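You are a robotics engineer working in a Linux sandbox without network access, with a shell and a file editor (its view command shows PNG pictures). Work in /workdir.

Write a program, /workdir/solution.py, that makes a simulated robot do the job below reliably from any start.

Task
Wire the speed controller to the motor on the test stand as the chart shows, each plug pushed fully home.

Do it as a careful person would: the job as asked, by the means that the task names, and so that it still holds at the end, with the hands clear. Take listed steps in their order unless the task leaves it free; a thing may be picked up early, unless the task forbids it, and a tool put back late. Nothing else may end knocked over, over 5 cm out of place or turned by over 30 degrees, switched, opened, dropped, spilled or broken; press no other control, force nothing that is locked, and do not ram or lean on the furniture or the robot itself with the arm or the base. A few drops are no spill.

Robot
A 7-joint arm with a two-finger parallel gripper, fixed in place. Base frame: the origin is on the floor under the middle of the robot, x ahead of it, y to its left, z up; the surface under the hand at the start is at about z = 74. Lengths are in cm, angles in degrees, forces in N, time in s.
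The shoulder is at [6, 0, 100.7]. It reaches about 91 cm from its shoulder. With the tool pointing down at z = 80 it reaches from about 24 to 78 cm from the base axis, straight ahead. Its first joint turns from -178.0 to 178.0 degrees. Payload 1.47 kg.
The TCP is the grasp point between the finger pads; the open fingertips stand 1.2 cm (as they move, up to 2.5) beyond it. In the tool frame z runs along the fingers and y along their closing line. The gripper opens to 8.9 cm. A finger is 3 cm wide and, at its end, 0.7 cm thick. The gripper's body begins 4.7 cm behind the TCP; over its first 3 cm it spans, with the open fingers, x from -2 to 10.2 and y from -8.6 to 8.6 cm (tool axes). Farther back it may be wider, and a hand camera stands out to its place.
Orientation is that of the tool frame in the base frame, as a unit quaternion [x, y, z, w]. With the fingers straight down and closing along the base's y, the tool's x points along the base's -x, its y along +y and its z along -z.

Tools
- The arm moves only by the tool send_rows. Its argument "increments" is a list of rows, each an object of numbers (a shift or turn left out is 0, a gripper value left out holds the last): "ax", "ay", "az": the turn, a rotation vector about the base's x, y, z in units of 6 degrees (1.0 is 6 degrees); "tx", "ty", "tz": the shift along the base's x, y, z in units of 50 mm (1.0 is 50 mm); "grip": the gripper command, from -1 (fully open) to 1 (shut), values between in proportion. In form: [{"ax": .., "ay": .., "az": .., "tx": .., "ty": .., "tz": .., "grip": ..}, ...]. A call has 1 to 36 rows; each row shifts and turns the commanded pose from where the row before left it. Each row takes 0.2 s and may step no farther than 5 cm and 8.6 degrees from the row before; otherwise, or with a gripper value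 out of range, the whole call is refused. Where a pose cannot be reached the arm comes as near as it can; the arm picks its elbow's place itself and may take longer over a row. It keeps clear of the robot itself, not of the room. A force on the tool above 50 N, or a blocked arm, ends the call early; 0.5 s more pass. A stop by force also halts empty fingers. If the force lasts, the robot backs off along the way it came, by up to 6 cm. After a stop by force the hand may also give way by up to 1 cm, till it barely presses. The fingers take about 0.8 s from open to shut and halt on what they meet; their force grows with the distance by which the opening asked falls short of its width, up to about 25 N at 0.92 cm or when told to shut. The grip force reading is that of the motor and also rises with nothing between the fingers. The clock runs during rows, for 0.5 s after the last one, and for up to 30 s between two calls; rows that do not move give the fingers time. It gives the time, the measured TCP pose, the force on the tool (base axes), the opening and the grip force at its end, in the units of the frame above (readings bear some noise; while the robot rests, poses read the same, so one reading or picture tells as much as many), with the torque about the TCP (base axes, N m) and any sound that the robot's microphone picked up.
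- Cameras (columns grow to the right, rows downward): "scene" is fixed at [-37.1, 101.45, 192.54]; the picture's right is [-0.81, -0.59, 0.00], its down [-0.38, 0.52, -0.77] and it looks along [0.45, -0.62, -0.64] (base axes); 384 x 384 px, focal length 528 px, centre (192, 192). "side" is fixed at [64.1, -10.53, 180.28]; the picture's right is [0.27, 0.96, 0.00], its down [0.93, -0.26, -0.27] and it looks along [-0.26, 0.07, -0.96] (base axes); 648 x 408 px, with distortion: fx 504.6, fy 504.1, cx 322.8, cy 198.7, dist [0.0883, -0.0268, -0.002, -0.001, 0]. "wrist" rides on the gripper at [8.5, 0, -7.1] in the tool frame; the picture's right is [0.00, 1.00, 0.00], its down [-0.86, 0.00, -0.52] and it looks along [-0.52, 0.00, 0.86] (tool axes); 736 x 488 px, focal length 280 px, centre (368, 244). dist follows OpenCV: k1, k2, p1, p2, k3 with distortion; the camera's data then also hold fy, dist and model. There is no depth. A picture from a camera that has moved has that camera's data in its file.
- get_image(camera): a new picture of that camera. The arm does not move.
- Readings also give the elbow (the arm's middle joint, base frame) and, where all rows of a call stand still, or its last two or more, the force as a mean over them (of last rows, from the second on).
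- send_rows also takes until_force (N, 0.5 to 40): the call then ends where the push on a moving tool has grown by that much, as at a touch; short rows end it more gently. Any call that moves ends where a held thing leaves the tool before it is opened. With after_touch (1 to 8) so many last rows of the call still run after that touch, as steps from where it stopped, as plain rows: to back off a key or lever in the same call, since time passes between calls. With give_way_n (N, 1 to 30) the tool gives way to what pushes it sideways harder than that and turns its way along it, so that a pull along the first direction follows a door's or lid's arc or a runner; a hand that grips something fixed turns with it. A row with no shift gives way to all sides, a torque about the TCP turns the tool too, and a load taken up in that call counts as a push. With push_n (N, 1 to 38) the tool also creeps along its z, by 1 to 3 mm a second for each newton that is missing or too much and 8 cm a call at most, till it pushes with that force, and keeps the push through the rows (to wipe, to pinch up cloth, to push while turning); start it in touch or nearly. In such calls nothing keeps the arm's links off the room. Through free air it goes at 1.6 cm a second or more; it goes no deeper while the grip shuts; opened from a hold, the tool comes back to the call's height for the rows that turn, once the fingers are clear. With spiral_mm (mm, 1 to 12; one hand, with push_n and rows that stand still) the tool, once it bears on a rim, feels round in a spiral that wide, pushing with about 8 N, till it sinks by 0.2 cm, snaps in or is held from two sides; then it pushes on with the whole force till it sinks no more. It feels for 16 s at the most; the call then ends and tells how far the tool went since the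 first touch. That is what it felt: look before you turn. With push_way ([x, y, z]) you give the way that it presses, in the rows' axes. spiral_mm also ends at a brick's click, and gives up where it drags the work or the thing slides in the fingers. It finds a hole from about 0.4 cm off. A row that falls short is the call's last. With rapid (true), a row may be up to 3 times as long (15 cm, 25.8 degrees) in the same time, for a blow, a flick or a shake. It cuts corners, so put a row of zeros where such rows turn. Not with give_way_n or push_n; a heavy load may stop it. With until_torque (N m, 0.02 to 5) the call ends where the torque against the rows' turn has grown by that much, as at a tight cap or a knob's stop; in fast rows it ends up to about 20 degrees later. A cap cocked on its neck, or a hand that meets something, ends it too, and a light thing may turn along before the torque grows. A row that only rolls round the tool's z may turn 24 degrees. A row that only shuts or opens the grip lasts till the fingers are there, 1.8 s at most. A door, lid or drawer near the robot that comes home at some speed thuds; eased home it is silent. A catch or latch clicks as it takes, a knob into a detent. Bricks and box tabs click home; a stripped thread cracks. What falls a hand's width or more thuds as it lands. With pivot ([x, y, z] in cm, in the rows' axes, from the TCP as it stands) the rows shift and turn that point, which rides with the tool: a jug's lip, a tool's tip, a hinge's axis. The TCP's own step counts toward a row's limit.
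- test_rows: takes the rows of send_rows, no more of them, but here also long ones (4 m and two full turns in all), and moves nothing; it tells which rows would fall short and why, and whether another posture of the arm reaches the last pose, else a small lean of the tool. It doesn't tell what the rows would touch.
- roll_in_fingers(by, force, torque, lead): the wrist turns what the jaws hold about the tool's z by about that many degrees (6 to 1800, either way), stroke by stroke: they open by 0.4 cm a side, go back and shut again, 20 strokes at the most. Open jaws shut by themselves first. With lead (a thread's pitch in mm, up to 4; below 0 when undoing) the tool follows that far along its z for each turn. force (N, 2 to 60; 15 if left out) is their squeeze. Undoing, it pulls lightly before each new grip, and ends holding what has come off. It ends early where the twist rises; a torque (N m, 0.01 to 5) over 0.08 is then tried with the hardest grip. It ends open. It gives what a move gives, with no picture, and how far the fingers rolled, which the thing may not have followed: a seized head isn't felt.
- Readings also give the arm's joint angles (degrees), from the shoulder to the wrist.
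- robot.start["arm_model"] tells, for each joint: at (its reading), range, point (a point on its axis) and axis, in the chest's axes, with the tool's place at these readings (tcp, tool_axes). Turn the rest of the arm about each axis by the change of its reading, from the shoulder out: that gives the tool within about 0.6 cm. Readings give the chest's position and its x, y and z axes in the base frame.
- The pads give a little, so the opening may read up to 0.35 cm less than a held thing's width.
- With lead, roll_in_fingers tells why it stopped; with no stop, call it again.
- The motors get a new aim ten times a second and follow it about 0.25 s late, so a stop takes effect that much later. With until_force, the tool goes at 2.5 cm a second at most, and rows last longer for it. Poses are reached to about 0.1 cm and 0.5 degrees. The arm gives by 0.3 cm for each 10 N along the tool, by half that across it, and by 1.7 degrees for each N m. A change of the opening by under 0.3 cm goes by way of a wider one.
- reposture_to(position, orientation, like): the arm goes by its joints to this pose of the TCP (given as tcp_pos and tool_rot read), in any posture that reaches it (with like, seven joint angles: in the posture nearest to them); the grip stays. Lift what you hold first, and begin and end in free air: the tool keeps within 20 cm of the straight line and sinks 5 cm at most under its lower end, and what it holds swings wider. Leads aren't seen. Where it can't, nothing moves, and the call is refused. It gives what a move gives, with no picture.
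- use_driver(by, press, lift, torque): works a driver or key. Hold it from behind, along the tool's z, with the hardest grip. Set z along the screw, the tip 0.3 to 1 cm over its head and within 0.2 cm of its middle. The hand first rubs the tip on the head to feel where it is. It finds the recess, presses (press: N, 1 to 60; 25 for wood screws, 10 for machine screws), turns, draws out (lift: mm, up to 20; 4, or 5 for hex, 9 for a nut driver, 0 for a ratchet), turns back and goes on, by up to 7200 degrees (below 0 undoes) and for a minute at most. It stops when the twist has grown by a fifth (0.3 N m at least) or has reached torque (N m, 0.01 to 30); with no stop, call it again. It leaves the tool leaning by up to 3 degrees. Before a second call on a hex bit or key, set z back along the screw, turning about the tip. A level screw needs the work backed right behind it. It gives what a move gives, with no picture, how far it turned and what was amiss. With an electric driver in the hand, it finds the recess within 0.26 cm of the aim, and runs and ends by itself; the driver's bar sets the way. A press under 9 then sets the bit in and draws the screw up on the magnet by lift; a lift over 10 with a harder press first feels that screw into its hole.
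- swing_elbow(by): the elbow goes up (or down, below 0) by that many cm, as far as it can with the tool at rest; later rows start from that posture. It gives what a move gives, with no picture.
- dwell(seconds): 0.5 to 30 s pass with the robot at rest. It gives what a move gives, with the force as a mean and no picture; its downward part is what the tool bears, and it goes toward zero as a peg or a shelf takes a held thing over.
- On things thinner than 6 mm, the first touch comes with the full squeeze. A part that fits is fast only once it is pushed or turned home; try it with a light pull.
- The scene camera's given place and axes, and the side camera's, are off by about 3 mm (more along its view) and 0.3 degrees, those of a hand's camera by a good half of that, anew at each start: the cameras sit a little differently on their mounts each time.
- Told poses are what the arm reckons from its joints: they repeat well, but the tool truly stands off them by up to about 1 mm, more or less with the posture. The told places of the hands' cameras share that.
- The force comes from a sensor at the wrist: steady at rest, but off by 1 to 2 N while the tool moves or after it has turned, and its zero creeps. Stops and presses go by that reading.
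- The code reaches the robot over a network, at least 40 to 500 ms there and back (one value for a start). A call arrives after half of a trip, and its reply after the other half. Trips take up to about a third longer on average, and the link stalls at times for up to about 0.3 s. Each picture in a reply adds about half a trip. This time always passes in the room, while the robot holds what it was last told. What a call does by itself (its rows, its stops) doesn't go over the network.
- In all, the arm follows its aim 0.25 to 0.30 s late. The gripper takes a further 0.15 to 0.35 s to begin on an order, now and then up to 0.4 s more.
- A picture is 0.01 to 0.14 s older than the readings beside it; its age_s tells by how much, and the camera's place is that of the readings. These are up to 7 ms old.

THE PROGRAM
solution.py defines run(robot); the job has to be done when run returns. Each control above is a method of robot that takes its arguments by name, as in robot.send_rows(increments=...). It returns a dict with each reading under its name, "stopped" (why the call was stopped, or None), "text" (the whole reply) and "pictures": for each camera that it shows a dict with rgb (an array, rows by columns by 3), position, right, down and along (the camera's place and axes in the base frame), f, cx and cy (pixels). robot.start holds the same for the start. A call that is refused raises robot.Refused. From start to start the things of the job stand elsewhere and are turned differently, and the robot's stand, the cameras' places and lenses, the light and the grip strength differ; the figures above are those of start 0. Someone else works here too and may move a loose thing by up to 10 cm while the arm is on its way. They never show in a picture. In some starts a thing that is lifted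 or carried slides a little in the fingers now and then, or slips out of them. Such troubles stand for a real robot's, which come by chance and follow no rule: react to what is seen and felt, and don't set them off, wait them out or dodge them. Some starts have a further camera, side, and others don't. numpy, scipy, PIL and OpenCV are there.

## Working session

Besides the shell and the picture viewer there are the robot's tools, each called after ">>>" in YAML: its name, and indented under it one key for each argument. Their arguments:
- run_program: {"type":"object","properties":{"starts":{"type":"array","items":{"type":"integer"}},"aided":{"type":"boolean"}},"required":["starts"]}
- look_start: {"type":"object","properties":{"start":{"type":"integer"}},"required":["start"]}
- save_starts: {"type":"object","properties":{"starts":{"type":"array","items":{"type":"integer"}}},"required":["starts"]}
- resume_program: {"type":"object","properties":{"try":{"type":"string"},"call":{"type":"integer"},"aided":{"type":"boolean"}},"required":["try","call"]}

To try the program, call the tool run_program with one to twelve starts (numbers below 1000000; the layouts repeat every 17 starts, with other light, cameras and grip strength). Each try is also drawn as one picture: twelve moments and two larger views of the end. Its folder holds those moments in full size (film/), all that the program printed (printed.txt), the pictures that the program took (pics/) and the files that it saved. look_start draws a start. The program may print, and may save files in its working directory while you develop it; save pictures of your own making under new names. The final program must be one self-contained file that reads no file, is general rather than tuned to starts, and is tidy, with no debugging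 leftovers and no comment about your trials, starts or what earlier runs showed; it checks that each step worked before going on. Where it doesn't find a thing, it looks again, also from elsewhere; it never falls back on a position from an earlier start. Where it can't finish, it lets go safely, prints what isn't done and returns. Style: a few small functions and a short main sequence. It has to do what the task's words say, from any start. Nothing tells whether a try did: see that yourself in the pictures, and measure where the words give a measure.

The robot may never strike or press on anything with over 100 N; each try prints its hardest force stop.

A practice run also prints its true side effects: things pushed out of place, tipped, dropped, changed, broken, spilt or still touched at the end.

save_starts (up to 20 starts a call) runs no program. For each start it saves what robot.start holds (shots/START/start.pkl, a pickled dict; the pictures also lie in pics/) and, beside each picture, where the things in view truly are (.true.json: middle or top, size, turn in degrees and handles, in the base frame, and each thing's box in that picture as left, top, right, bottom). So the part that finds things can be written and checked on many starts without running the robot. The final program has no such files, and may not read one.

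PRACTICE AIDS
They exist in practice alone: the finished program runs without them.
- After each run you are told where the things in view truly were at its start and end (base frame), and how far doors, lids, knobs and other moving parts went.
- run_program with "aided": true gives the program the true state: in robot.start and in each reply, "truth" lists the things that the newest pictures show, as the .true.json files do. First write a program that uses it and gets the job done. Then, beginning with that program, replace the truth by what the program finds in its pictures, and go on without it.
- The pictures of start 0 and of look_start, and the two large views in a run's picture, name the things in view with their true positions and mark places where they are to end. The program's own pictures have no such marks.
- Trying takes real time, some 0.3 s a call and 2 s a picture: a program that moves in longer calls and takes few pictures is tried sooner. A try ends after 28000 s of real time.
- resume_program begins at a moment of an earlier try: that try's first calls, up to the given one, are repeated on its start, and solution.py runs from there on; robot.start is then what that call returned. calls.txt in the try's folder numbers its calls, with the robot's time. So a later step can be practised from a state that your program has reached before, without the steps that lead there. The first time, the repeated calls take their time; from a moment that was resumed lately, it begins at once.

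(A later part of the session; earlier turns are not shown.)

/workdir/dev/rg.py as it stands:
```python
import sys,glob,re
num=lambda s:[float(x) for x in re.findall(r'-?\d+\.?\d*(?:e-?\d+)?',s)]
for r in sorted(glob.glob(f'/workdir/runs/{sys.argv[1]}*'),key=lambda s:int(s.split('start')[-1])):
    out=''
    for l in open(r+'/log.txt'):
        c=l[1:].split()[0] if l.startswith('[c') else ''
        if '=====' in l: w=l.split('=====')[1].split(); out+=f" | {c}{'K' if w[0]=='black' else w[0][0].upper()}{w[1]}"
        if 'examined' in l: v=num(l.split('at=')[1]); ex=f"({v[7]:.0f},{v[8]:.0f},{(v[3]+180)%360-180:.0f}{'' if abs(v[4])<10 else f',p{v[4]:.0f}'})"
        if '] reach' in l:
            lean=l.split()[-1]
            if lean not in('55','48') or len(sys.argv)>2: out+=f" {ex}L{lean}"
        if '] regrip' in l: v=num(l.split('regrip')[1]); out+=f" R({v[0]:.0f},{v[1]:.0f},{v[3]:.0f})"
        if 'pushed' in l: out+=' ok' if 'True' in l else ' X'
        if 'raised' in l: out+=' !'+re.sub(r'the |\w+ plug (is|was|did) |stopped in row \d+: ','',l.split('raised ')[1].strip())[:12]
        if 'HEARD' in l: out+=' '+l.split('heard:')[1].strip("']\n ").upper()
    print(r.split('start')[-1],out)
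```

```bash
cd /workdir && sed -n 330,641p src/d_plan.py
```

```text
                    raise Setback("the fingers came down on something")
                return True
        return False

    def stroke_flat(self, plug):
        """Shut the fingers on a plug, sliding them down it so that it comes to lie flat on the table."""
        arm = self.arm
        arm.grip(0)
        plug = self.gripped(plug).flat_on(self.stand.table)
        height = arm.pose.at[2] - grip_on(plug, plug.yaw, arm.pose.tilt).at[2]
        note("shut", arm.opening, height)
        if height > 2 * SKIM:
            arm.grip(plug.width - 0.2)
            arm.feel(-(height + 0.05) * UP, 10, 0.07)
            arm.grip(0)
        self.hold = Hold.of(plug, arm.pose)
        self.hold = self.measured()

    def seize(self, plug, lies_flat=True):
        """From astride a plug, grip it squarely and just behind its front edge."""
        arm = self.arm
        self.stroke_flat(plug)
        for repeat in range(3):
            square = (lies_flat or repeat) and arm.opening < self.hold.plug.width + 0.15
            if square and PIN + 0.22 < self.hold.free_length < PIN + 0.58:
                break
            plug = self.hold.carried(arm.pose).flat_on(self.stand.table)
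            arm.grip(arm.opening + 0.4)
            arm.edge(grip_on(plug, plug.yaw, arm.pose.tilt).shifted((SKIM if square else plug.height - 0.45) * UP))
            self.stroke_flat(plug)

    def pick_up(self, colour):
        """Take a loose plug of a lead, with a plugging grip if there is room; False if none can be taken."""
        for plug, has_room in self.bench.loose_plugs(colour):
            flat = plug.flat_on(self.stand.table)
            headings = headings_along(plug, np.sign(self.stand.local(plug.at)[1]) * (colour == "black"))
            lies_well = has_room and abs(plug.pitch) < 25 and apart(plug.at, flat.at) < 0.7
            if lies_well and any(self.reach_for(flat, headings, lean, plug.width + 1.5) for lean in PLUGGING_LEANS):
                self.seize(flat)
                return True
            grips = product((0, 1.2, -1.2, 1.9, -1.9), (1.5, 0.7) if has_room else (0.9, 0.6), MOVING_LEANS)
            if any(self.reach_for(replace(plug, at=plug.ahead(by)), headings, lean, plug.width + spare)
                   for by, spare, lean in grips):
                if has_room:
                    self.arm.feel((SKIM - HOVER) * UP, 3)
                self.arm.grip(0)
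                self.hold = Hold.of(self.gripped(plug), self.arm.pose)
                return True
        return False

    def tease(self, colour):
        """Pull a stretch of a lead aside, to part plugs that lie too close to be told apart or gripped."""
        arm, wire = self.arm, self.bench.free_stretch(colour).flat_on(self.stand.table)
        note("tease", self.stand.local(wire.at), wire.yaw)
        heading = nearest_turn(2 * wire.yaw, 2 * bearing(wire.at)) / 2
        if any(self.reach_for(replace(wire, yaw=heading), [heading], lean, 1.4) for lean in MOVING_LEANS):
            arm.feel(-HOVER * UP, 3)
            arm.grip(0)
            self.carry(*(arm.pose.shifted(wire.axes @ [0, y, z]) for y, z in ((0, 2), (4.5, 2), (4.5, 0.7))))
            self.let_go()

    def lay_down(self):
        """Set the held plug down on a free spot, with the fingers staying so close round it that its lead
        cannot swing it. Gives the spot and the poses that lean the hand back to a plugging grip."""
        arm, hold = self.arm, self.hold
        plug = self.gripped(hold.carried(arm.pose)).flat_on(self.stand.table)
        x, y, _ = self.stand.local(plug.ahead(-14))
        lift, taken = 15 if x > -3 and abs(y) < 19 else 7, []
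        for spot in self.bench.free_spots(plug)[:60]:
            down = pose_with(hold.tip, spot.tip, spot.yaw, hold.lean)
            way = [arm.pose.shifted(max(down.at[2] + lift - arm.pose.at[2], 0) * UP),
                   replace(down, tilt=min(down.tilt, 35)).shifted(lift * UP), down.shifted(4 * UP),
                   down.shifted(1.6 * UP)]
            leaning = [grip_on(spot, spot.yaw, lean).shifted(SKIM * UP)
                       for lean in np.linspace(hold.lean, PLUGGING_LEANS[0], 9)[1:]]
            if all(apart(spot.at, place) > 4 for place in taken) and self.can_follow(way + leaning, plug.width + 1):
                note("regrip", self.stand.local(spot.at), spot.yaw, lift)
                self.carry(*way)
                arm.feel(-2.4 * UP, 3)
                if arm.pose.at[2] < down.at[2] + 0.4:
                    self.hold = None
                    self.bench.tried.append(spot.at)
                    arm.grip(arm.opening + 0.35)
                    return spot, [arm.pose.shifted(SKIM * UP), *leaning]
                taken.append(spot.at)
        raise Setback(f"there is no place to lay the {plug.colour} plug down")

    def regrip(self):
        """Lay the held plug down and take it anew with a plugging grip, following it if its lead shifts it."""
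        arm, lay_flat = self.arm, abs(self.hold.plug.pitch) < 10
        spot, leaning = self.lay_down()
        arm.edge(*leaning)
        slide = slide_of(spot, arm.look())
        note("caged", slide)
        spot = replace(spot, at=spot.ahead(slide or 0))
        grip = grip_on(spot, spot.yaw, arm.pose.tilt).shifted(SKIM * UP)
        if slide is None or self.bench.clearance(grip, spot.width + 1) < 0:
            raise Setback(f"the {spot.colour} plug did not stay where it was laid")
        if abs(slide) > 0.2:
            arm.grip(spot.width + (1.2 if slide < -1.5 else 0.4))
            arm.edge(grip)
        self.seize(spot, lay_flat)

    def ferry(self, name, height):
        """Lift the held plug, take it along the lane toward a socket, and see how it sits in the fingers.
        Of two looks the shorter plug counts, since its partner may show just behind it in one."""
        arm, y_to = self.arm, self.stand.local(self.stand.sockets[name])[1]
        heading = self.stand.yaw + np.copysign(100 if "sensor" in name else 165, arm.pose.heading)
        x, y, _ = self.stand.local(arm.pose.at)
        lifted = self.in_lane(y, height, heading, x)
        ys = np.linspace(self.stand.local(lifted.at)[1], y_to, 5)[1:-1]
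        self.carry(arm.pose.shifted(3 * UP), lifted,
                   *(self.in_lane(y, z, heading) for y, z in zip(ys, np.linspace(height, 12, 3))))
        first_look = self.measured()
        if first_look.free_length > self.hold.free_length + 0.2:
            self.carry(arm.pose.shifted(3 * self.stand.axes[:, 1] * np.sign(y_to - ys[0])))
            first_look = min(first_look, self.measured(), key=lambda hold: hold.free_length)
        self.hold = first_look

    def way_to(self, name):
        """The poses that stand the held plug over a socket."""
        hold, here, socket = self.hold, self.arm.pose, self.stand.sockets[name]
        turns = (180, 165, 150, 195, 135, 120, 105)
        if hold.plug.colour == "black":
            turns = (180, 175) if hold.plug.on_edge else (90,)
        for unwind in (1, -1):
            headings = [self.stand.yaw + np.copysign(turn, unwind * here.heading) for turn in turns]
            for heading in sorted(headings, key=lambda heading: max(abs(heading - bearing(socket)), 176)):
                above, home = (hold.upright_at(socket + z * UP, heading) for z in (1.2, -PIN))
                way = [self.in_lane(self.stand.local(here.at)[1], 13, heading),
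                       replace(above, tilt=-20).shifted(3 * UP - 3 * self.stand.axes[:, 0]), above]
                if unwind < 0:
                    way[:1] = [over(pose, self.stand.table + 22) for pose in (here, way[1])]
                if self.can_follow(way + [home], hold.plug.width + 0.5, spare_turn=2):
                    note("heading", heading, home.stretch)
                    return way
        raise Setback(f"the arm has no way to {' '.join(name)}")

    def push_home(self, name):
        """From over a socket, push the plug in till it snaps; if it stands on the rim, feel for the hole first."""
        arm = self.arm
        arm.heard("snap")
        arm.feel(-2.4 * UP, 3, 0.1)
        touch = arm.pose.at[2]
        note("rim", arm.place_of(self.hold.tip) - self.stand.sockets[name])
        self.gripped(self.hold.plug)
        arm.feel(-1.5 * UP, 9, 0.1)
        note("sank", touch - arm.pose.at[2])
        if arm.pose.at[2] > touch - 0.1:
            arm.call("send_rows", increments=[{}] * 10, push_n=9, spiral_mm=5, push_way=[0, 0, -1])
            arm.feel(0.15 * UP, 10)
        arm.feel(-2.4 * UP, SEATING_FORCE, 0.1)
        note("pushed", name, arm.place_of(self.hold.tip) - self.stand.sockets[name], "snap" in arm.sounds)
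        if not arm.heard("snap"):
            self.pull_out(name)
            raise Setback(f"the {self.hold.plug.colour} plug did not snap in")
        self.see_home(name)

    def gap_under(self, name):
        """How far the plug between the fingers is seen to stand off its block."""
        flush = replace(self.hold.plug, at=self.stand.sockets[name] + BODY / 2 * UP, yaw=self.arm.pose.heading, pitch=90)
        gap = -(slide_of(flush, self.arm.look()) or 0)
        note("gap", name, gap)
        return gap

    def see_home(self, name):
        """Leave a plug once it sits flush, if need be after a push with a higher grip; else pull it out."""
        arm, gap = self.arm, self.gap_under(name)
        if gap > FLUSH:
            arm.grip(arm.opening + 0.35)
            arm.feel(0.3 * UP, 10)
            arm.grip(0)
            arm.feel(-2 * UP, SEATING_FORCE, 0.1)
            gap = self.gap_under(name)
        if gap > 2 * FLUSH and self.pulled_out[name] < 2:
            self.pull_out(name)
            raise Setback(f"something keeps the {self.hold.plug.colour} plug from going home")
        self.leave(name)

    def ways_off(self, home):
        """Ways up from a seated plug that draw the fingers out lengthwise from among the leads."""
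        drawn, raised = replace(home, tilt=home.tilt + 10).shifted(-4 * home.axes[:, 2]), home.shifted(4 * UP)
        for free, (back, tilt) in product((drawn, raised), ((2, -10), (3, -22), (0, 0), (0, -35))):
            clear = replace(free, tilt=tilt).shifted(8 * UP + back * turned(home.heading)[:, 0])
            yield [free, clear, clear.shifted((self.stand.table + CRUISE - clear.at[2]) * UP)]

    def leave(self, name):
        """Let go of a plug that is home."""
        arm = self.arm
        self.bench.seated[name], self.bench.tried, self.hold = (self.hold, arm.pose), [], None
        arm.grip(arm.opening + 0.7)
        arm.feel(0.6 * UP, 10)
        free, *rest = arm.first_way(self.ways_off(arm.pose))
        arm.move(free, pace=0.5)
        arm.move(*rest, pace=1.5)

    def pull_out(self, name):
        """Draw the held plug out of a socket and back over the lane."""
        arm = self.arm
        self.pulled_out[name] += 1
        arm.move(arm.pose.shifted(2.3 * UP), pace=0.2)
        arm.heard("pop")
        self.carry(*arm.first_way(self.ways_off(arm.pose))[:2])

    def grip_seated(self, name):
        """Grip a seated plug as it was held when it went home; it counts as seated no more."""
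        arm, (hold, home) = self.arm, self.bench.seated[name]
        ways = [way[::-1] + [home.shifted(0.1 * UP)] for way in self.ways_off(home)]
        arm.fly(over(ways[0][0], self.stand.table + CRUISE))
        arm.grip(hold.plug.width + 1.2)
        arm.settle(*arm.first_way(ways), pace=1)
        arm.grip(0)
        del self.bench.seated[name]
        self.hold = replace(hold, plug=self.gripped(hold.plug))

    def press_again(self, name):
        """Make sure by touch that a plug is still there, and push it home once more."""
        self.grip_seated(name)
        self.arm.feel(-2 * UP, SEATING_FORCE, 0.1)
        self.see_home(name)

    def replug(self, name):
        """Pull out a lead's only seated plug, let the whole lead hang free, trail it
        back from beside the stand so that its other plug comes to lie anew, and plug it in again."""
        arm, side = self.arm, np.copysign(1, self.bench.last_seen[self.bench.seated[name][0].plug.colour])
        side *= -1 if self.pulled_out[name] % 3 == 2 else 1
        self.grip_seated(name)
        self.pull_out(name)
        top = Pose(self.stand.sockets[name] + (HOIST + 6) * UP, arm.pose.heading, 0)
        aside = self.in_lane(side * (22 + 4 * self.pulled_out[name]), HOIST, top.heading, -8)
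        self.carry(*arm.first_way([replace(top, tilt=tilt).shifted(-less * UP), aside]
                                  for less, tilt in product((0, 4, 8, 12), (0, -25))))
        self.plug_in(name, lift=17)

    def plug_in(self, name, lift):
        for _ in range(2):
            if not self.hold.can_go_home:
                self.regrip()
            self.ferry(name, lift)
            if self.hold.can_go_home:
                self.arm.settle(*self.way_to(name), pace=1.5)
                return self.push_home(name)
        raise Setback(f"the {self.hold.plug.colour} plug keeps shifting in the fingers")

    def let_go(self):
        """Lay what the fingers hold on the table in front of the stand, and lift the hand."""
        arm = self.arm
        if self.hold and arm.reading["gripper_force"] > 5 and self.stand.local(arm.pose.at)[2] > 4:
            with suppress(Setback):
                self.lay_down()
        _, y, z = self.stand.local(arm.pose.at)
        if self.hold and arm.opening > 0.2 and z > 4:
            with suppress(Setback):
                self.carry(*(self.in_lane(y, height, arm.pose.heading) for height in (max(z, 10), 6)))
                arm.feel(-3.5 * UP, 2)
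        self.hold = None
        with suppress(Setback):
            arm.grip(min(arm.opening + 1, FULL_OPENING))
            arm.move(arm.pose.shifted(6 * UP), pace=2)

    def connect(self, colour):
        """Plug in one more end of a lead, or else make its plugs easier to take.

        A motor lead starts at the near unit, which leaves its other plug lying free beside the
        stand. The sensor lead starts at the far one, as the hand leans over the near one's socket.
        """
        empty, taken = (self.bench.sockets_of(colour, seated) for seated in (False, True))
        note("=====", colour, len(empty))
        if self.pick_up(colour):
            empty.sort(key=lambda name: apart(self.stand.sockets[name], self.arm.pose.at), reverse=colour == "black")
            note("crosses", not taken and self.bench.crosses_another(colour))
            self.plug_in(empty[0], lift=12 if taken else HOIST if self.bench.crosses_another(colour) else 17)
        elif taken:
            self.replug(taken[0])
        else:
            self.tease(colour)


# ---------------------------------------------------------------- the job

def attempt(hands, step, subject):
    try:
        step(subject)
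    except Setback as setback:
        note("SETBACK", setback)
        hands.let_go()


def wire_up(bench, hands):
    for colour in bench.unfinished():
        for _ in range(8):
            if colour in bench.unfinished():
                attempt(hands, hands.connect, colour)


def check_plugs(bench, hands):
    """Feel for each plug that is not seen in its socket, and for all if one was heard to come out."""
    popped = bench.arm.heard("pop")
    for name in bench.unseen_plugs() or list(bench.seated) * popped:
        attempt(hands, hands.press_again, name)


def run(robot):
    bench = Bench(Arm(robot))
    hands = Hands(bench)
    for _ in range(2):
        wire_up(bench, hands)
        check_plugs(bench, hands)
        if not bench.unfinished():
            break
    bench.survey(-4, 0)
    print(len(bench.seated), "seated")
```

>>> run_program:
  starts: [34,35,36,37,39,41,42,43,44,46,47,48]
  aided: true

```text
start 34: the program ran to its end; ended at 876 s after 410 calls; force stops 0; side effects: none; picture: runs/023_start34/film.png
truly, at the start (base frame, cm): motor lead middle [41.4, -27.1, 74.3]; bullet plug middle [29.6, -24.8, 74.5], turned -91.0 degrees; bullet plug middle [29.5, -29.0, 74.5], turned -91.0 degrees; motor lead middle [43.6, 29.4, 74.3]; bullet plug middle [33.1, 35.5, 74.5], turned -112.0 degrees; bullet plug middle [31.9, 31.4, 74.5], turned -112.0 degrees; motor lead middle [54.1, -36.4, 74.3]; bullet plug middle [43.2, -41.4, 74.5], turned -55.0 degrees; bullet plug middle [45.6, -44.8, 74.5], turned -55.0 degrees; sensor lead middle [44.3, 19.8, 74.3]; sensor plug middle [32.6, 18.6, 74.5], turned -74.0 degrees; sensor plug middle [33.5, 14.5, 74.5], turned -72.0 degrees
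truly, at the end (base frame, cm): motor lead middle [45.8, -2.5, 79.6]; bullet plug middle [46.1, -12.4, 77.8], turned -89.0 degrees; bullet plug middle [46.1, 11.9, 77.8], turned 29.0 degrees; motor lead middle [44.9, -1.4, 80.2]; bullet plug middle [46.1, -15.7, 77.8], turned 166.0 degrees; bullet plug middle [46.1, 8.6, 77.8], turned -89.0 degrees; motor lead middle [44.6, -8.6, 80.6]; bullet plug middle [46.1, -18.9, 77.8], turned -90.0 degrees; bullet plug middle [46.1, 5.3, 77.7], turned 14.0 degrees; sensor lead middle [43.5, -4.3, 88.4]; sensor plug middle [46.1, -9.0, 77.8], turned 179.0 degrees; sensor plug middle [46.1, 2.0, 77.8], turned -180.0 degrees; wiring chart middle [71.3, -15.7, 87.3], turned -90.0 degrees
8 seated
pics 66 setbacks 0

start 35: the program ran to its end; ended at 1176 s after 526 calls; force stops 0; side effects: none; picture: runs/023_start35/film.png
truly, at the start (base frame, cm): motor lead middle [43.3, -17.8, 76.9]; bullet plug middle [32.3, -17.3, 74.5], turned -81.0 degrees; bullet plug middle [33.0, -21.5, 74.6], turned -81.0 degrees; motor lead middle [50.7, 34.0, 74.3]; bullet plug middle [41.7, 41.8, 74.5], turned -121.0 degrees; bullet plug middle [39.6, 38.2, 74.5], turned -121.0 degrees; motor lead middle [47.0, -35.8, 74.3]; bullet plug middle [35.1, -35.7, 74.5], turned -80.0 degrees; bullet plug middle [35.8, -39.8, 74.5], turned -80.0 degrees; sensor lead middle [53.7, 18.9, 74.3]; sensor plug middle [43.9, 25.7, 74.5], turned -114.0 degrees; sensor plug middle [42.2, 21.9, 74.5], turned -114.0 degrees; wiring chart middle [65.0, -11.3, 87.3], turned -89.0 degrees
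truly, at the end (base frame, cm): motor lead middle [45.4, -1.4, 85.1]; bullet plug middle [41.1, 11.9, 77.7], turned -150.0 degrees; bullet plug middle [41.1, -12.4, 77.7], turned -90.0 degrees; motor lead middle [41.1, -3.6, 85.0]; bullet plug middle [41.1, -15.7, 77.7], turned 165.0 degrees; bullet plug middle [41.1, 8.6, 77.8], turned -90.0 degrees; motor lead middle [42.9, -8.4, 83.7]; bullet plug middle [41.1, -19.0, 77.7], turned -90.0 degrees; bullet plug middle [41.1, 5.3, 77.7], turned 0.0 degrees; sensor lead middle [34.9, -4.9, 79.5]; sensor plug middle [41.1, -9.0, 77.8], turned 179.0 degrees; sensor plug middle [41.1, 2.0, 77.8], turned 180.0 degrees; wiring chart middle [65.0, -11.3, 87.3], turned -89.0 degrees
8 seated
pics 79 setbacks 3

start 36: the program ran to its end; ended at 3348 s after 1600 calls; force stops 2, the hardest at 69 N; side effects: none; picture: runs/023_start36/film.png
truly, at the start (base frame, cm): motor lead middle [42.1, -23.5, 74.4]; bullet plug middle [33.1, -18.1, 74.5], turned -61.0 degrees; bullet plug middle [35.2, -21.8, 74.5], turned -61.0 degrees; motor lead middle [43.1, 18.9, 74.5]; bullet plug middle [32.3, 23.7, 74.5], turned -104.0 degrees; bullet plug middle [31.3, 19.6, 74.5], turned -104.0 degrees; motor lead middle [52.3, -42.8, 74.3]; bullet plug middle [40.6, -40.6, 74.5], turned -90.0 degrees; bullet plug middle [40.5, -44.8, 74.5], turned -90.0 degrees; sensor lead middle [55.3, 33.7, 74.3]; sensor plug middle [44.1, 29.6, 74.5], turned -59.0 degrees; sensor plug middle [46.2, 25.9, 74.5], turned -59.0 degrees; wiring chart middle [75.1, -9.9, 87.3], turned -104.0 degrees
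truly, at the end (base frame, cm): motor lead middle [50.0, -0.7, 78.4]; bullet plug middle [46.1, 11.9, 77.7], turned -60.0 degrees; bullet plug middle [49.4, -11.6, 77.2], turned -129.0 degrees; motor lead middle [46.3, -2.7, 80.9]; bullet plug middle [46.1, -15.6, 77.7], turned 165.0 degrees; bullet plug middle [46.1, 8.7, 77.7], turned -90.0 degrees; motor lead middle [44.7, -8.5, 79.0]; bullet plug middle [46.1, -18.9, 77.7], turned -92.0 degrees; bullet plug middle [46.1, 5.3, 78.0], turned 4.0 degrees; sensor lead middle [42.8, -15.3, 78.6]; sensor plug middle [41.7, -18.6, 75.4], turned -47.0 degrees; sensor plug middle [46.1, -9.0, 77.9], turned -179.0 degrees; wiring chart middle [75.1, -9.9, 87.3], turned -104.0 degrees
6 seated
pics 235 setbacks 23

start 37: the program ran to its end; ended at 788 s after 384 calls; force stops 0; side effects: none; picture: runs/023_start37/film.png
truly, at the start (base frame, cm): motor lead middle [38.2, -43.3, 74.3]; bullet plug middle [27.8, -37.2, 74.5], turned -84.0 degrees; bullet plug middle [28.3, -41.4, 74.5], turned -84.0 degrees; motor lead middle [56.8, 28.5, 74.3]; bullet plug middle [44.8, 29.4, 74.5], turned -84.0 degrees; bullet plug middle [45.3, 25.2, 74.5], turned -84.0 degrees; motor lead middle [43.4, -51.8, 74.3]; bullet plug middle [33.2, -45.4, 74.6], turned -112.0 degrees; bullet plug middle [31.7, -49.3, 74.5], turned -112.0 degrees; sensor lead middle [41.4, 1.6, 74.3]; sensor plug middle [31.4, 0.2, 74.5], turned -100.0 degrees; sensor plug middle [30.7, -3.9, 74.5], turned -100.0 degrees
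truly, at the end (base frame, cm): motor lead middle [45.0, -17.6, 79.1]; bullet plug middle [46.1, -27.4, 77.8], turned -89.0 degrees; bullet plug middle [46.1, -3.1, 77.8], turned -74.0 degrees; motor lead middle [45.8, -16.0, 81.1]; bullet plug middle [46.2, -30.7, 77.8], turned 165.0 degrees; bullet plug middle [46.1, -6.4, 77.8], turned -105.0 degrees; motor lead middle [45.3, -23.9, 80.4]; bullet plug middle [46.1, -34.0, 77.7], turned -90.0 degrees; bullet plug middle [46.2, -9.7, 77.8], turned 1.0 degrees; sensor lead middle [52.6, -20.5, 83.0]; sensor plug middle [46.1, -24.1, 77.8], turned -180.0 degrees; sensor plug middle [46.1, -13.0, 77.8], turned 180.0 degrees; wiring chart middle [73.1, -20.5, 87.3], turned -104.0 degrees
8 seated
pics 61 setbacks 0

start 39: the program ran to its end; ended at 1505 s after 646 calls; force stops 0; side effects: none; picture: runs/023_start39/film.png
truly, at the start (base frame, cm): motor lead middle [57.5, -32.9, 74.3]; bullet plug middle [47.2, -26.6, 74.5], turned -111.0 degrees; bullet plug middle [45.7, -30.5, 74.5], turned -111.0 degrees; motor lead middle [56.5, 37.5, 74.3]; bullet plug middle [44.6, 38.4, 74.5], turned -85.0 degrees; bullet plug middle [45.0, 34.3, 74.5], turned -85.0 degrees; motor lead middle [66.8, -39.8, 74.4]; bullet plug middle [56.9, -33.0, 74.6], turned -114.0 degrees; bullet plug middle [55.2, -36.9, 74.5], turned -114.0 degrees; sensor lead middle [63.7, 31.3, 74.3]; sensor plug middle [51.8, 32.2, 74.5], turned -84.0 degrees; sensor plug middle [52.2, 28.0, 74.5], turned -84.0 degrees
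truly, at the end (base frame, cm): motor lead middle [61.7, 1.9, 81.8]; bullet plug middle [61.1, -7.3, 77.7], turned -91.0 degrees; bullet plug middle [61.1, 16.9, 77.7], turned 30.0 degrees; motor lead middle [59.6, 3.6, 82.5]; bullet plug middle [61.2, -10.6, 77.8], turned -16.0 degrees; bullet plug middle [61.1, 13.6, 77.7], turned -91.0 degrees; motor lead middle [59.9, -3.6, 80.3]; bullet plug middle [61.1, -13.9, 77.8], turned -90.0 degrees; bullet plug middle [61.1, 10.3, 77.7], turned 15.0 degrees; sensor lead middle [56.0, -1.1, 78.4]; sensor plug middle [61.2, -4.0, 77.8], turned 179.0 degrees; sensor plug middle [61.1, 7.0, 77.8], turned -180.0 degrees; wiring chart middle [91.3, 2.1, 87.3], turned -80.0 degrees
8 seated
pics 98 setbacks 7

start 41: the program ran to its end; ended at 1769 s after 916 calls; force stops 0; side effects: rig blue lead esc on the floor; rig blue lead motor on the floor; picture: runs/023_start41/film.png
truly, at the start (base frame, cm): motor lead middle [56.0, -32.7, 74.6]; bullet plug middle [43.8, -33.9, 74.6], turned -59.0 degrees; bullet plug middle [46.0, -37.5, 74.5], turned -59.0 degrees; motor lead middle [53.2, 16.6, 74.3]; bullet plug middle [44.6, 24.8, 74.5], turned -123.0 degrees; bullet plug middle [42.3, 21.3, 74.5], turned -123.0 degrees; motor lead middle [45.0, -42.5, 74.3]; bullet plug middle [34.2, -37.4, 74.5], turned -105.0 degrees; bullet plug middle [33.1, -41.4, 74.5], turned -105.0 degrees; sensor lead middle [51.9, 2.8, 76.4]; sensor plug middle [41.1, 6.5, 74.5], turned -94.0 degrees; sensor plug middle [40.8, 2.3, 74.5], turned -94.0 degrees
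truly, at the end (base frame, cm): motor lead middle [24.7, -17.2, 1.0]; bullet plug middle [23.3, -25.0, 0.6], turned -164.0 degrees; bullet plug middle [30.3, -23.7, 0.8], turned 45.0 degrees; motor lead middle [50.5, -11.2, 80.5]; bullet plug middle [51.1, -25.7, 77.7], turned 135.0 degrees; bullet plug middle [51.1, -1.4, 77.8], turned -105.0 degrees; motor lead middle [49.4, -18.6, 81.7]; bullet plug middle [51.1, -28.9, 77.7], turned -91.0 degrees; bullet plug middle [51.1, -4.7, 77.8], turned 0.0 degrees; sensor lead middle [46.7, -16.0, 78.7]; sensor plug middle [51.1, -19.1, 77.8], turned -180.0 degrees; sensor plug middle [51.1, -8.0, 77.8], turned -2.0 degrees
6 seated
pics 155 setbacks 14

start 42: the program ran to its end; ended at 1101 s after 543 calls; force stops 0; side effects: none; picture: runs/023_start42/film.png
truly, at the start (base frame, cm): motor lead middle [54.1, -30.3, 74.3]; bullet plug middle [42.5, -27.2, 74.5], turned -95.0 degrees; bullet plug middle [42.2, -31.4, 74.5], turned -95.0 degrees; motor lead middle [54.0, 37.6, 74.3]; bullet plug middle [44.7, 45.1, 74.5], turned -119.0 degrees; bullet plug middle [42.7, 41.4, 74.5], turned -119.0 degrees; motor lead middle [43.3, -37.7, 74.3]; bullet plug middle [32.5, -32.7, 74.5], turned -105.0 degrees; bullet plug middle [31.4, -36.7, 74.5], turned -105.0 degrees; sensor lead middle [41.3, 30.5, 74.3]; sensor plug middle [29.3, 30.3, 74.5], turned -79.0 degrees; sensor plug middle [30.2, 26.2, 74.5], turned -79.0 degrees
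truly, at the end (base frame, cm): motor lead middle [46.6, 2.3, 81.2]; bullet plug middle [46.1, -7.3, 77.7], turned -90.0 degrees; bullet plug middle [46.1, 16.9, 77.7], turned 30.0 degrees; motor lead middle [44.3, 3.0, 81.8]; bullet plug middle [46.1, -10.6, 77.7], turned 165.0 degrees; bullet plug middle [46.1, 13.6, 77.7], turned -90.0 degrees; motor lead middle [45.6, -3.6, 80.2]; bullet plug middle [46.1, -13.9, 77.7], turned -90.0 degrees; bullet plug middle [46.1, 10.4, 77.7], turned 15.0 degrees; sensor lead middle [40.8, -0.4, 78.2]; sensor plug middle [46.1, -4.1, 77.8], turned 179.0 degrees; sensor plug middle [46.1, 7.0, 77.8], turned -179.0 degrees; wiring chart middle [73.8, -8.6, 87.3], turned -89.0 degrees
8 seated
pics 77 setbacks 3

start 43: the program ran to its end; ended at 756 s after 390 calls; force stops 0; side effects: none; picture: runs/023_start43/film.png
truly, at the start (base frame, cm): motor lead middle [52.2, -38.7, 74.3]; bullet plug middle [43.2, -30.7, 74.5], turned -120.0 degrees; bullet plug middle [41.0, -34.5, 74.5], turned -125.0 degrees; motor lead middle [56.5, 42.0, 74.3]; bullet plug middle [45.1, 38.4, 74.5], turned -62.0 degrees; bullet plug middle [47.0, 34.7, 74.5], turned -62.0 degrees; motor lead middle [56.8, -48.4, 74.3]; bullet plug middle [45.3, -45.2, 74.5], turned -96.0 degrees; bullet plug middle [44.9, -48.8, 74.5], turned -95.0 degrees; sensor lead middle [39.8, 29.5, 74.3]; sensor plug middle [28.0, 27.0, 74.5], turned -64.0 degrees; sensor plug middle [29.9, 23.2, 74.5], turned -64.0 degrees; wiring chart middle [75.3, -3.4, 87.3], turned -103.0 degrees
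truly, at the end (base frame, cm): motor lead middle [47.3, -2.8, 82.2]; bullet plug middle [46.1, -12.3, 77.7], turned -90.0 degrees; bullet plug middle [46.1, 12.0, 77.7], turned 30.0 degrees; motor lead middle [44.9, -1.3, 81.4]; bullet plug middle [46.1, -15.6, 77.8], turned 166.0 degrees; bullet plug middle [46.1, 8.6, 77.7], turned -90.0 degrees; motor lead middle [45.2, -8.1, 81.4]; bullet plug middle [46.1, -18.9, 77.7], turned -90.0 degrees; bullet plug middle [46.1, 5.4, 77.8], turned 14.0 degrees; sensor lead middle [41.9, -5.3, 79.0]; sensor plug middle [46.1, -9.1, 77.8], turned 179.0 degrees; sensor plug middle [46.1, 2.0, 77.8], turned -2.0 degrees; wiring chart middle [75.3, -3.4, 87.3], turned -103.0 degrees
8 seated
pics 63 setbacks 0

start 44: the program ran to its end; ended at 1041 s after 449 calls; force stops 0; side effects: none; picture: runs/023_start44/film.png
truly, at the start (base frame, cm): motor lead middle [64.0, -31.5, 74.3]; bullet plug middle [52.3, -34.9, 74.5], turned -52.0 degrees; bullet plug middle [54.9, -38.2, 74.5], turned -52.0 degrees; motor lead middle [59.4, 25.9, 74.3]; bullet plug middle [49.4, 32.4, 74.5], turned -113.0 degrees; bullet plug middle [47.7, 28.6, 74.5], turned -113.0 degrees; motor lead middle [60.4, -56.6, 74.3]; bullet plug middle [51.0, -49.3, 74.5], turned -118.0 degrees; bullet plug middle [49.0, -53.0, 74.5], turned -118.0 degrees; sensor lead middle [55.6, 8.6, 75.6]; sensor plug middle [44.3, 11.3, 74.5], turned -88.0 degrees; sensor plug middle [44.4, 7.1, 74.5], turned -88.0 degrees
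truly, at the end (base frame, cm): motor lead middle [55.8, -7.2, 79.0]; bullet plug middle [56.1, -17.3, 77.8], turned -90.0 degrees; bullet plug middle [56.1, 6.9, 77.7], turned 15.0 degrees; motor lead middle [56.1, -6.5, 82.0]; bullet plug middle [56.0, -20.6, 77.8], turned 168.0 degrees; bullet plug middle [56.1, 3.6, 77.7], turned -105.0 degrees; motor lead middle [55.1, -13.4, 79.9]; bullet plug middle [56.1, -23.9, 77.8], turned -90.0 degrees; bullet plug middle [56.1, 0.3, 77.8], turned 15.0 degrees; sensor lead middle [54.6, -12.4, 79.5]; sensor plug middle [56.1, -14.0, 77.8], turned -180.0 degrees; sensor plug middle [56.1, -3.0, 77.8], turned -1.0 degrees; wiring chart middle [84.7, -14.1, 87.3], turned -85.0 degrees
8 seated
pics 70 setbacks 1

start 46: the program ran to its end; ended at 1067 s after 440 calls; force stops 0; side effects: none; picture: runs/023_start46/film.png
truly, at the start (base frame, cm): motor lead middle [58.4, -30.1, 74.3]; bullet plug middle [46.4, -28.2, 74.5], turned -82.0 degrees; bullet plug middle [47.0, -32.3, 74.5], turned -82.0 degrees; motor lead middle [66.2, 43.4, 74.3]; bullet plug middle [55.3, 38.3, 74.5], turned -55.0 degrees; bullet plug middle [57.8, 34.9, 74.5], turned -55.0 degrees; motor lead middle [66.9, -47.1, 74.3]; bullet plug middle [55.9, -42.4, 74.5], turned -103.0 degrees; bullet plug middle [55.0, -46.5, 74.5], turned -103.0 degrees; sensor lead middle [72.9, 14.1, 74.3]; sensor plug middle [63.2, 21.0, 74.5], turned -115.0 degrees; sensor plug middle [61.3, 17.2, 74.5], turned -115.0 degrees
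truly, at the end (base frame, cm): motor lead middle [61.7, -8.5, 82.1]; bullet plug middle [61.1, -17.3, 77.7], turned -90.0 degrees; bullet plug middle [61.1, 6.9, 77.8], turned 15.0 degrees; motor lead middle [59.0, -6.7, 81.7]; bullet plug middle [61.1, -20.7, 77.7], turned 166.0 degrees; bullet plug middle [61.1, 3.6, 77.7], turned -75.0 degrees; motor lead middle [60.6, -13.6, 80.5]; bullet plug middle [61.1, -23.9, 77.7], turned -90.0 degrees; bullet plug middle [61.1, 0.3, 77.8], turned 15.0 degrees; sensor lead middle [55.9, -10.6, 78.2]; sensor plug middle [61.2, -14.0, 77.8], turned 179.0 degrees; sensor plug middle [61.1, -3.1, 77.8], turned -180.0 degrees; wiring chart middle [91.3, -10.2, 87.3], turned -82.0 degrees
8 seated
pics 70 setbacks 0

start 47: the program ran to its end; ended at 1230 s after 503 calls; force stops 0; side effects: none; picture: runs/023_start47/film.png
truly, at the start (base frame, cm): motor lead middle [51.2, -20.2, 74.3]; bullet plug middle [40.3, -16.3, 74.5], turned -62.0 degrees; bullet plug middle [42.3, -20.1, 74.5], turned -62.0 degrees; motor lead middle [47.7, 33.5, 74.3]; bullet plug middle [36.8, 34.2, 74.5], turned -102.0 degrees; bullet plug middle [36.0, 30.1, 74.5], turned -102.0 degrees; motor lead middle [64.3, -40.6, 74.3]; bullet plug middle [52.6, -38.3, 74.5], turned -91.0 degrees; bullet plug middle [52.5, -42.5, 74.5], turned -91.0 degrees; sensor lead middle [57.6, 24.6, 74.3]; sensor plug middle [47.8, 30.7, 74.5], turned -121.0 degrees; sensor plug middle [45.7, 27.1, 74.5], turned -121.0 degrees
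truly, at the end (base frame, cm): motor lead middle [50.1, 4.9, 79.8]; bullet plug middle [51.1, -7.3, 77.8], turned -91.0 degrees; bullet plug middle [51.1, 16.9, 77.7], turned 30.0 degrees; motor lead middle [49.1, 3.0, 80.2]; bullet plug middle [51.1, -10.6, 77.7], turned 165.0 degrees; bullet plug middle [51.1, 13.7, 77.7], turned -91.0 degrees; motor lead middle [51.1, -1.6, 84.9]; bullet plug middle [51.1, -13.9, 77.7], turned -90.0 degrees; bullet plug middle [51.0, 10.4, 77.8], turned 15.0 degrees; sensor lead middle [54.8, 0.5, 87.9]; sensor plug middle [51.1, -4.0, 77.8], turned -180.0 degrees; sensor plug middle [51.1, 7.0, 77.8], turned 180.0 degrees; wiring chart middle [80.6, 1.2, 87.3], turned -93.0 degrees
8 seated
pics 76 setbacks 2

start 48: the program ran to its end; ended at 880 s after 423 calls; force stops 0; side effects: none; picture: runs/023_start48/film.png
truly, at the start (base frame, cm): motor lead middle [49.9, -37.3, 74.3]; bullet plug middle [39.5, -31.2, 74.5], turned -110.0 degrees; bullet plug middle [38.1, -35.2, 74.5], turned -110.0 degrees; motor lead middle [47.1, 24.8, 74.3]; bullet plug middle [37.5, 28.4, 74.5], turned -126.0 degrees; bullet plug middle [35.0, 25.1, 74.5], turned -126.0 degrees; motor lead middle [50.9, -51.4, 74.3]; bullet plug middle [42.7, -42.7, 74.5], turned -126.0 degrees; bullet plug middle [40.2, -46.1, 74.5], turned -126.0 degrees; sensor lead middle [56.4, 20.6, 74.3]; sensor plug middle [44.6, 22.2, 74.5], turned -87.0 degrees; sensor plug middle [44.8, 18.0, 74.5], turned -87.0 degrees; wiring chart middle [74.0, -17.0, 87.3], turned -87.0 degrees
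truly, at the end (base frame, cm): motor lead middle [46.4, -8.3, 82.2]; bullet plug middle [46.1, -17.3, 77.7], turned -90.0 degrees; bullet plug middle [46.1, 6.9, 77.8], turned 16.0 degrees; motor lead middle [44.7, -8.6, 85.3]; bullet plug middle [46.1, -20.6, 77.8], turned -105.0 degrees; bullet plug middle [46.1, 3.6, 77.8], turned -90.0 degrees; motor lead middle [45.2, -14.1, 80.5]; bullet plug middle [46.1, -24.0, 77.8], turned -90.0 degrees; bullet plug middle [46.1, 0.3, 77.8], turned 15.0 degrees; sensor lead middle [43.4, -10.5, 87.8]; sensor plug middle [46.1, -14.0, 77.8], turned 178.0 degrees; sensor plug middle [46.1, -3.0, 77.8], turned 180.0 degrees; wiring chart middle [74.0, -17.0, 87.3], turned -87.0 degrees
8 seated
pics 65 setbacks 1
```

```bash
cd /workdir && cp -r src dev/src_v4 && python3 dev/rg.py 023 | cut -c1-900
```

```text
34  | c32K2 ok | c72K1 ok | c118B2 ok | c159B1 ok | c200O2 (-2,-38,-145)L0 R(-7,-40,-135) ok | c248O1 ok | c290Y2 ok | c336Y1 ok
35  !robot refuse | c34K2 (3,29,156)L0 R(-6,38,150) ok | c82K1 ok | c123B2 (-8,-14,-171)L0 R(-16,-12,-150) !force on too R(-16,-12,-150) !force on too !force on too THUD | c150B2 (6,-27,-99,p-13)L0 R(-6,-28,-90) R(-11,-28,-150) R(-13,-24,-120) R(-12,-32,-120) !there is no  | c186B2 ok | c230B1 ok | c271O2 (-5,-32,-171)L0 R(-10,-30,-195) ok | c325O1 ok | c371Y2 (-1,42,149)L0 R(-5,40,150) ok | c418Y1 !not in finge | c439Y1 (-3,28,146)L0 R(-15,24,165) ok
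36  | c34K2 ok | c90K1 (-6,21,63,p12)L0 R(-13,8,105) R(-15,4,120) R(-16,-0,150) R(-16,-14,-120) R(-13,-20,-105) !there is no  | c127K1 (-13,-17,137,p16)L0 !fingers came | c150K1 (-13,-17,-36)L0 !fingers came | c175K1 POP ok | c291K1 (-13,-18,164)L0 R(-16,-14,-150) !not stay whe | c323K1 (-14,-12,157)L0 R(-16,-14,-150) R(-14,-18,-105) !force on too | c405K1 !robot refuse (-10,-14,-165)L0 !fingers came | c427B2 !robot refuse (-11,-11,178)L0 !fingers came | c449B2 (-10,-18,-152)L0 R(-15,-24,-150) ok | c498B1 (-9,-6,-175)L0 R(-16,-14,-150) !not stay whe | c529B1 ok | c582O2 ok | c624O1 ok | c665Y2 ok | c706Y1 X !not snap in R(-16,20,150) | c749Y1 X !not snap in R(-13,24,105) | c801Y1 (-12,23,141,p56)L0 !fingers came | c823Y1 (-12,23,141,p57)L0 !fingers came | c845Y1 POP ok | c904Y1 (-10,24,68,p47)L0 R(-14,24,105) X !not snap in R(-16,20,150) | c974Y1 (-15,19,124,p62)L0 !fingers came | c1005K
37  | c34K2 (-14,19,170)L0 R(-15,24,150) ok | c80K1 ok | c121B2 ok | c163B1 ok | c204O2 ok | c246O1 ok | c287Y2 (-0,44,-174)L0 R(-7,42,180) ok | c335Y1 ok
39  | c33K2 (-9,31,-175)L0 R(-9,44,135) ok | c80K1 ok | c121B2 ok | c168B1 ok | c209O2 (-5,-29,155)L0 R(-10,-32,-150) ok | c256O1 ok | c298Y2 ok | c339Y1 X !not snap in R(-16,20,150) | c382Y1 !not in finge | c405Y1 !not in finge | c428Y1 !not in finge | c451Y1 !not in finge | c475Y1 !not in finge | c498Y1 !not in finge | c527Y1 POP ok | c568Y1 (-13,22,143)L0 R(-11,28,90) ok
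41  | c35K2 ok | c77K1 ok | c118B2 (-7,-20,-150)L0 R(-16,-16,-150) ok | c168B1 (-8,-24,-110,p30)L0 R(-13,-20,-105) X !not snap in R(-16,-14,-150) | c226B1 (-14,-14,-168,p31)L0 R(-15,-20,-120) X !not snap in R(-16,-14,-150) | c300B1 (-15,-14,-166,p31)L0 R(-15,-18,-120) X !not snap in R(-13,4,105) | c375B1 (-16,-1,-31,p-69)L-20 R(-13,-22,-105) !not stay whe | c433B1 (-11,-16,-164,p23)L0 R(-15,-18,-120) R(-13,-22,-105) R(-16,-14,-150) R(-13,4,105) R(-16,0,120) !there is no  | c475B1 POP ok | c571B1 POP !force on too R(-16,-4,-150) THUD, THUD | c604O2 ok | c648O1 ok | c695Y2 ok | c736Y1 ok | c781B2 !blue lead wa | c797B2 !blue lead wa | c813B2 !blue lead wa | c829B2 !blue lead wa | c845B2 !blue lead wa | c861B2 !blue lead wa | c878B2 !blue lead wa | c894B2 !blue lead wa
42  | c32K2 ok | c73K1 X !not snap in R(-13,8,105) R(-16,-0,150) R(-16,-6,150) R(-15,4,120) !there is no  | c143K1 (-11,1,148)L0 R(-16,-2,135) !not in finge | c180K1 ok | c223B2 (-3,-29,175)L0 R(-9,-26,-180) ok | c272B1 ok | c315O2 ok | c356O1 ok | c397Y2 ok | c439Y1 X !not snap in R(-16,20,135) | c485Y1 !arm fell sho ok
43  | c32K2 ok | c72K1 ok | c118B2 ok | c160B1 ok | c202O2 (-0,-42,174)L0 R(-7,-40,-165) ok | c250O1 ok | c292Y2 (1,38,-152)L0 R(-7,34,195) ok | c339Y1 ok
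44  | c38K2 ok | c79K1 ok | c120B2 (-3,-26,-143)L0 R(-10,-28,-150) ok | c167B1 ok | c209O2 (-5,-41,151)L0 R(-11,-38,-150) ok | c257O1 ok | c298Y2 ok | c340Y1 X !not snap in R(-16,20,150) | c383Y1 ok !robot refuse
46  | c33K2 (2,29,155)L0 R(-4,36,135) ok | c84K1 ok | c149B2 (-14,-20,-173)L0 R(-16,-14,-150) ok | c198B1 ok | c239O2 (-5,-34,166)L0 R(-13,-32,-150) ok | c287O1 ok | c328Y2 (-3,44,-146)L0 R(-5,32,-90) ok | c387Y1 ok
47  | c32K2 (-3,29,150)L0 R(-5,38,150) ok | c77K1 ok | c118B2 (-10,-18,-154)L0 R(-16,-14,-150) ok | c170B1 (-12,-23,-162,p35)L0 R(-16,-18,-150) X !not snap in R(-16,-14,-150) | c229B1 X !not snap in R(-14,-22,-105) | c276B1 ok | c319O2 (2,-40,179)L0 R(-7,-38,-165) ok | c368O1 ok | c410Y2 ok | c451Y1 ok
48  | c34K2 (-1,31,-177)L0 R(-5,42,150) ok | c81K1 ok | c122B2 ok | c163B1 (-8,-27,-131)L0 R(-16,-20,-150) !not stay whe | c193B1 ok | c237O2 (-3,-35,143)L0 R(-10,-28,-195) ok | c285O1 ok | c327Y2 ok | c368Y1 ok !robot refuse
```

```bash
cd /workdir && for s in 34 35 37 39 42 43 44 46 47 48 36 41; do echo -n "$s: "; grep -h " gap " runs/023_start$s/log.txt | awk '{printf "%s ", $NF}'; echo; done; grep -h "standing" runs/023_start{34,35,37,39,42,43,44,46,47,48}/log.txt | awk '$NF<0.8' | wc -l
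```

```text
34: -0.35 -0.22 0.07 0 0.04 0.02 0.02 -0.79 0 
35: -0.22 -0.20 0.07 0.07 0.04 0.04 0.09 0.04 
37: -0.02 -0.07 0.02 0.02 0 0 0.04 -0.72 
39: -0.32 -0.22 0 0 0.04 0.04 0 0 -0.52 
42: -0.22 0 0.02 0.02 0.04 0.07 0.02 0.04 
43: -0.05 0 -0.07 0.07 0 0.04 0.02 0.04 
44: -0.15 0.07 0.07 0.04 0.07 0.02 0.07 -0.45 
46: -0.37 -0.25 0.02 0 0 0.04 0.02 0 
47: -0.27 -0.10 0 0 0.04 0.02 0.02 0 
48: -0.35 -0.17 0.02 0.02 0.02 0.04 0.04 -0.79 
36: -0.20 -0.17 0.09 0.04 0.04 0.07 0.04 -0.95 0 0.04 
41: -0.12 0.09 0.04 0 0.04 0.14 0.14 0.07 0.04 
19
```

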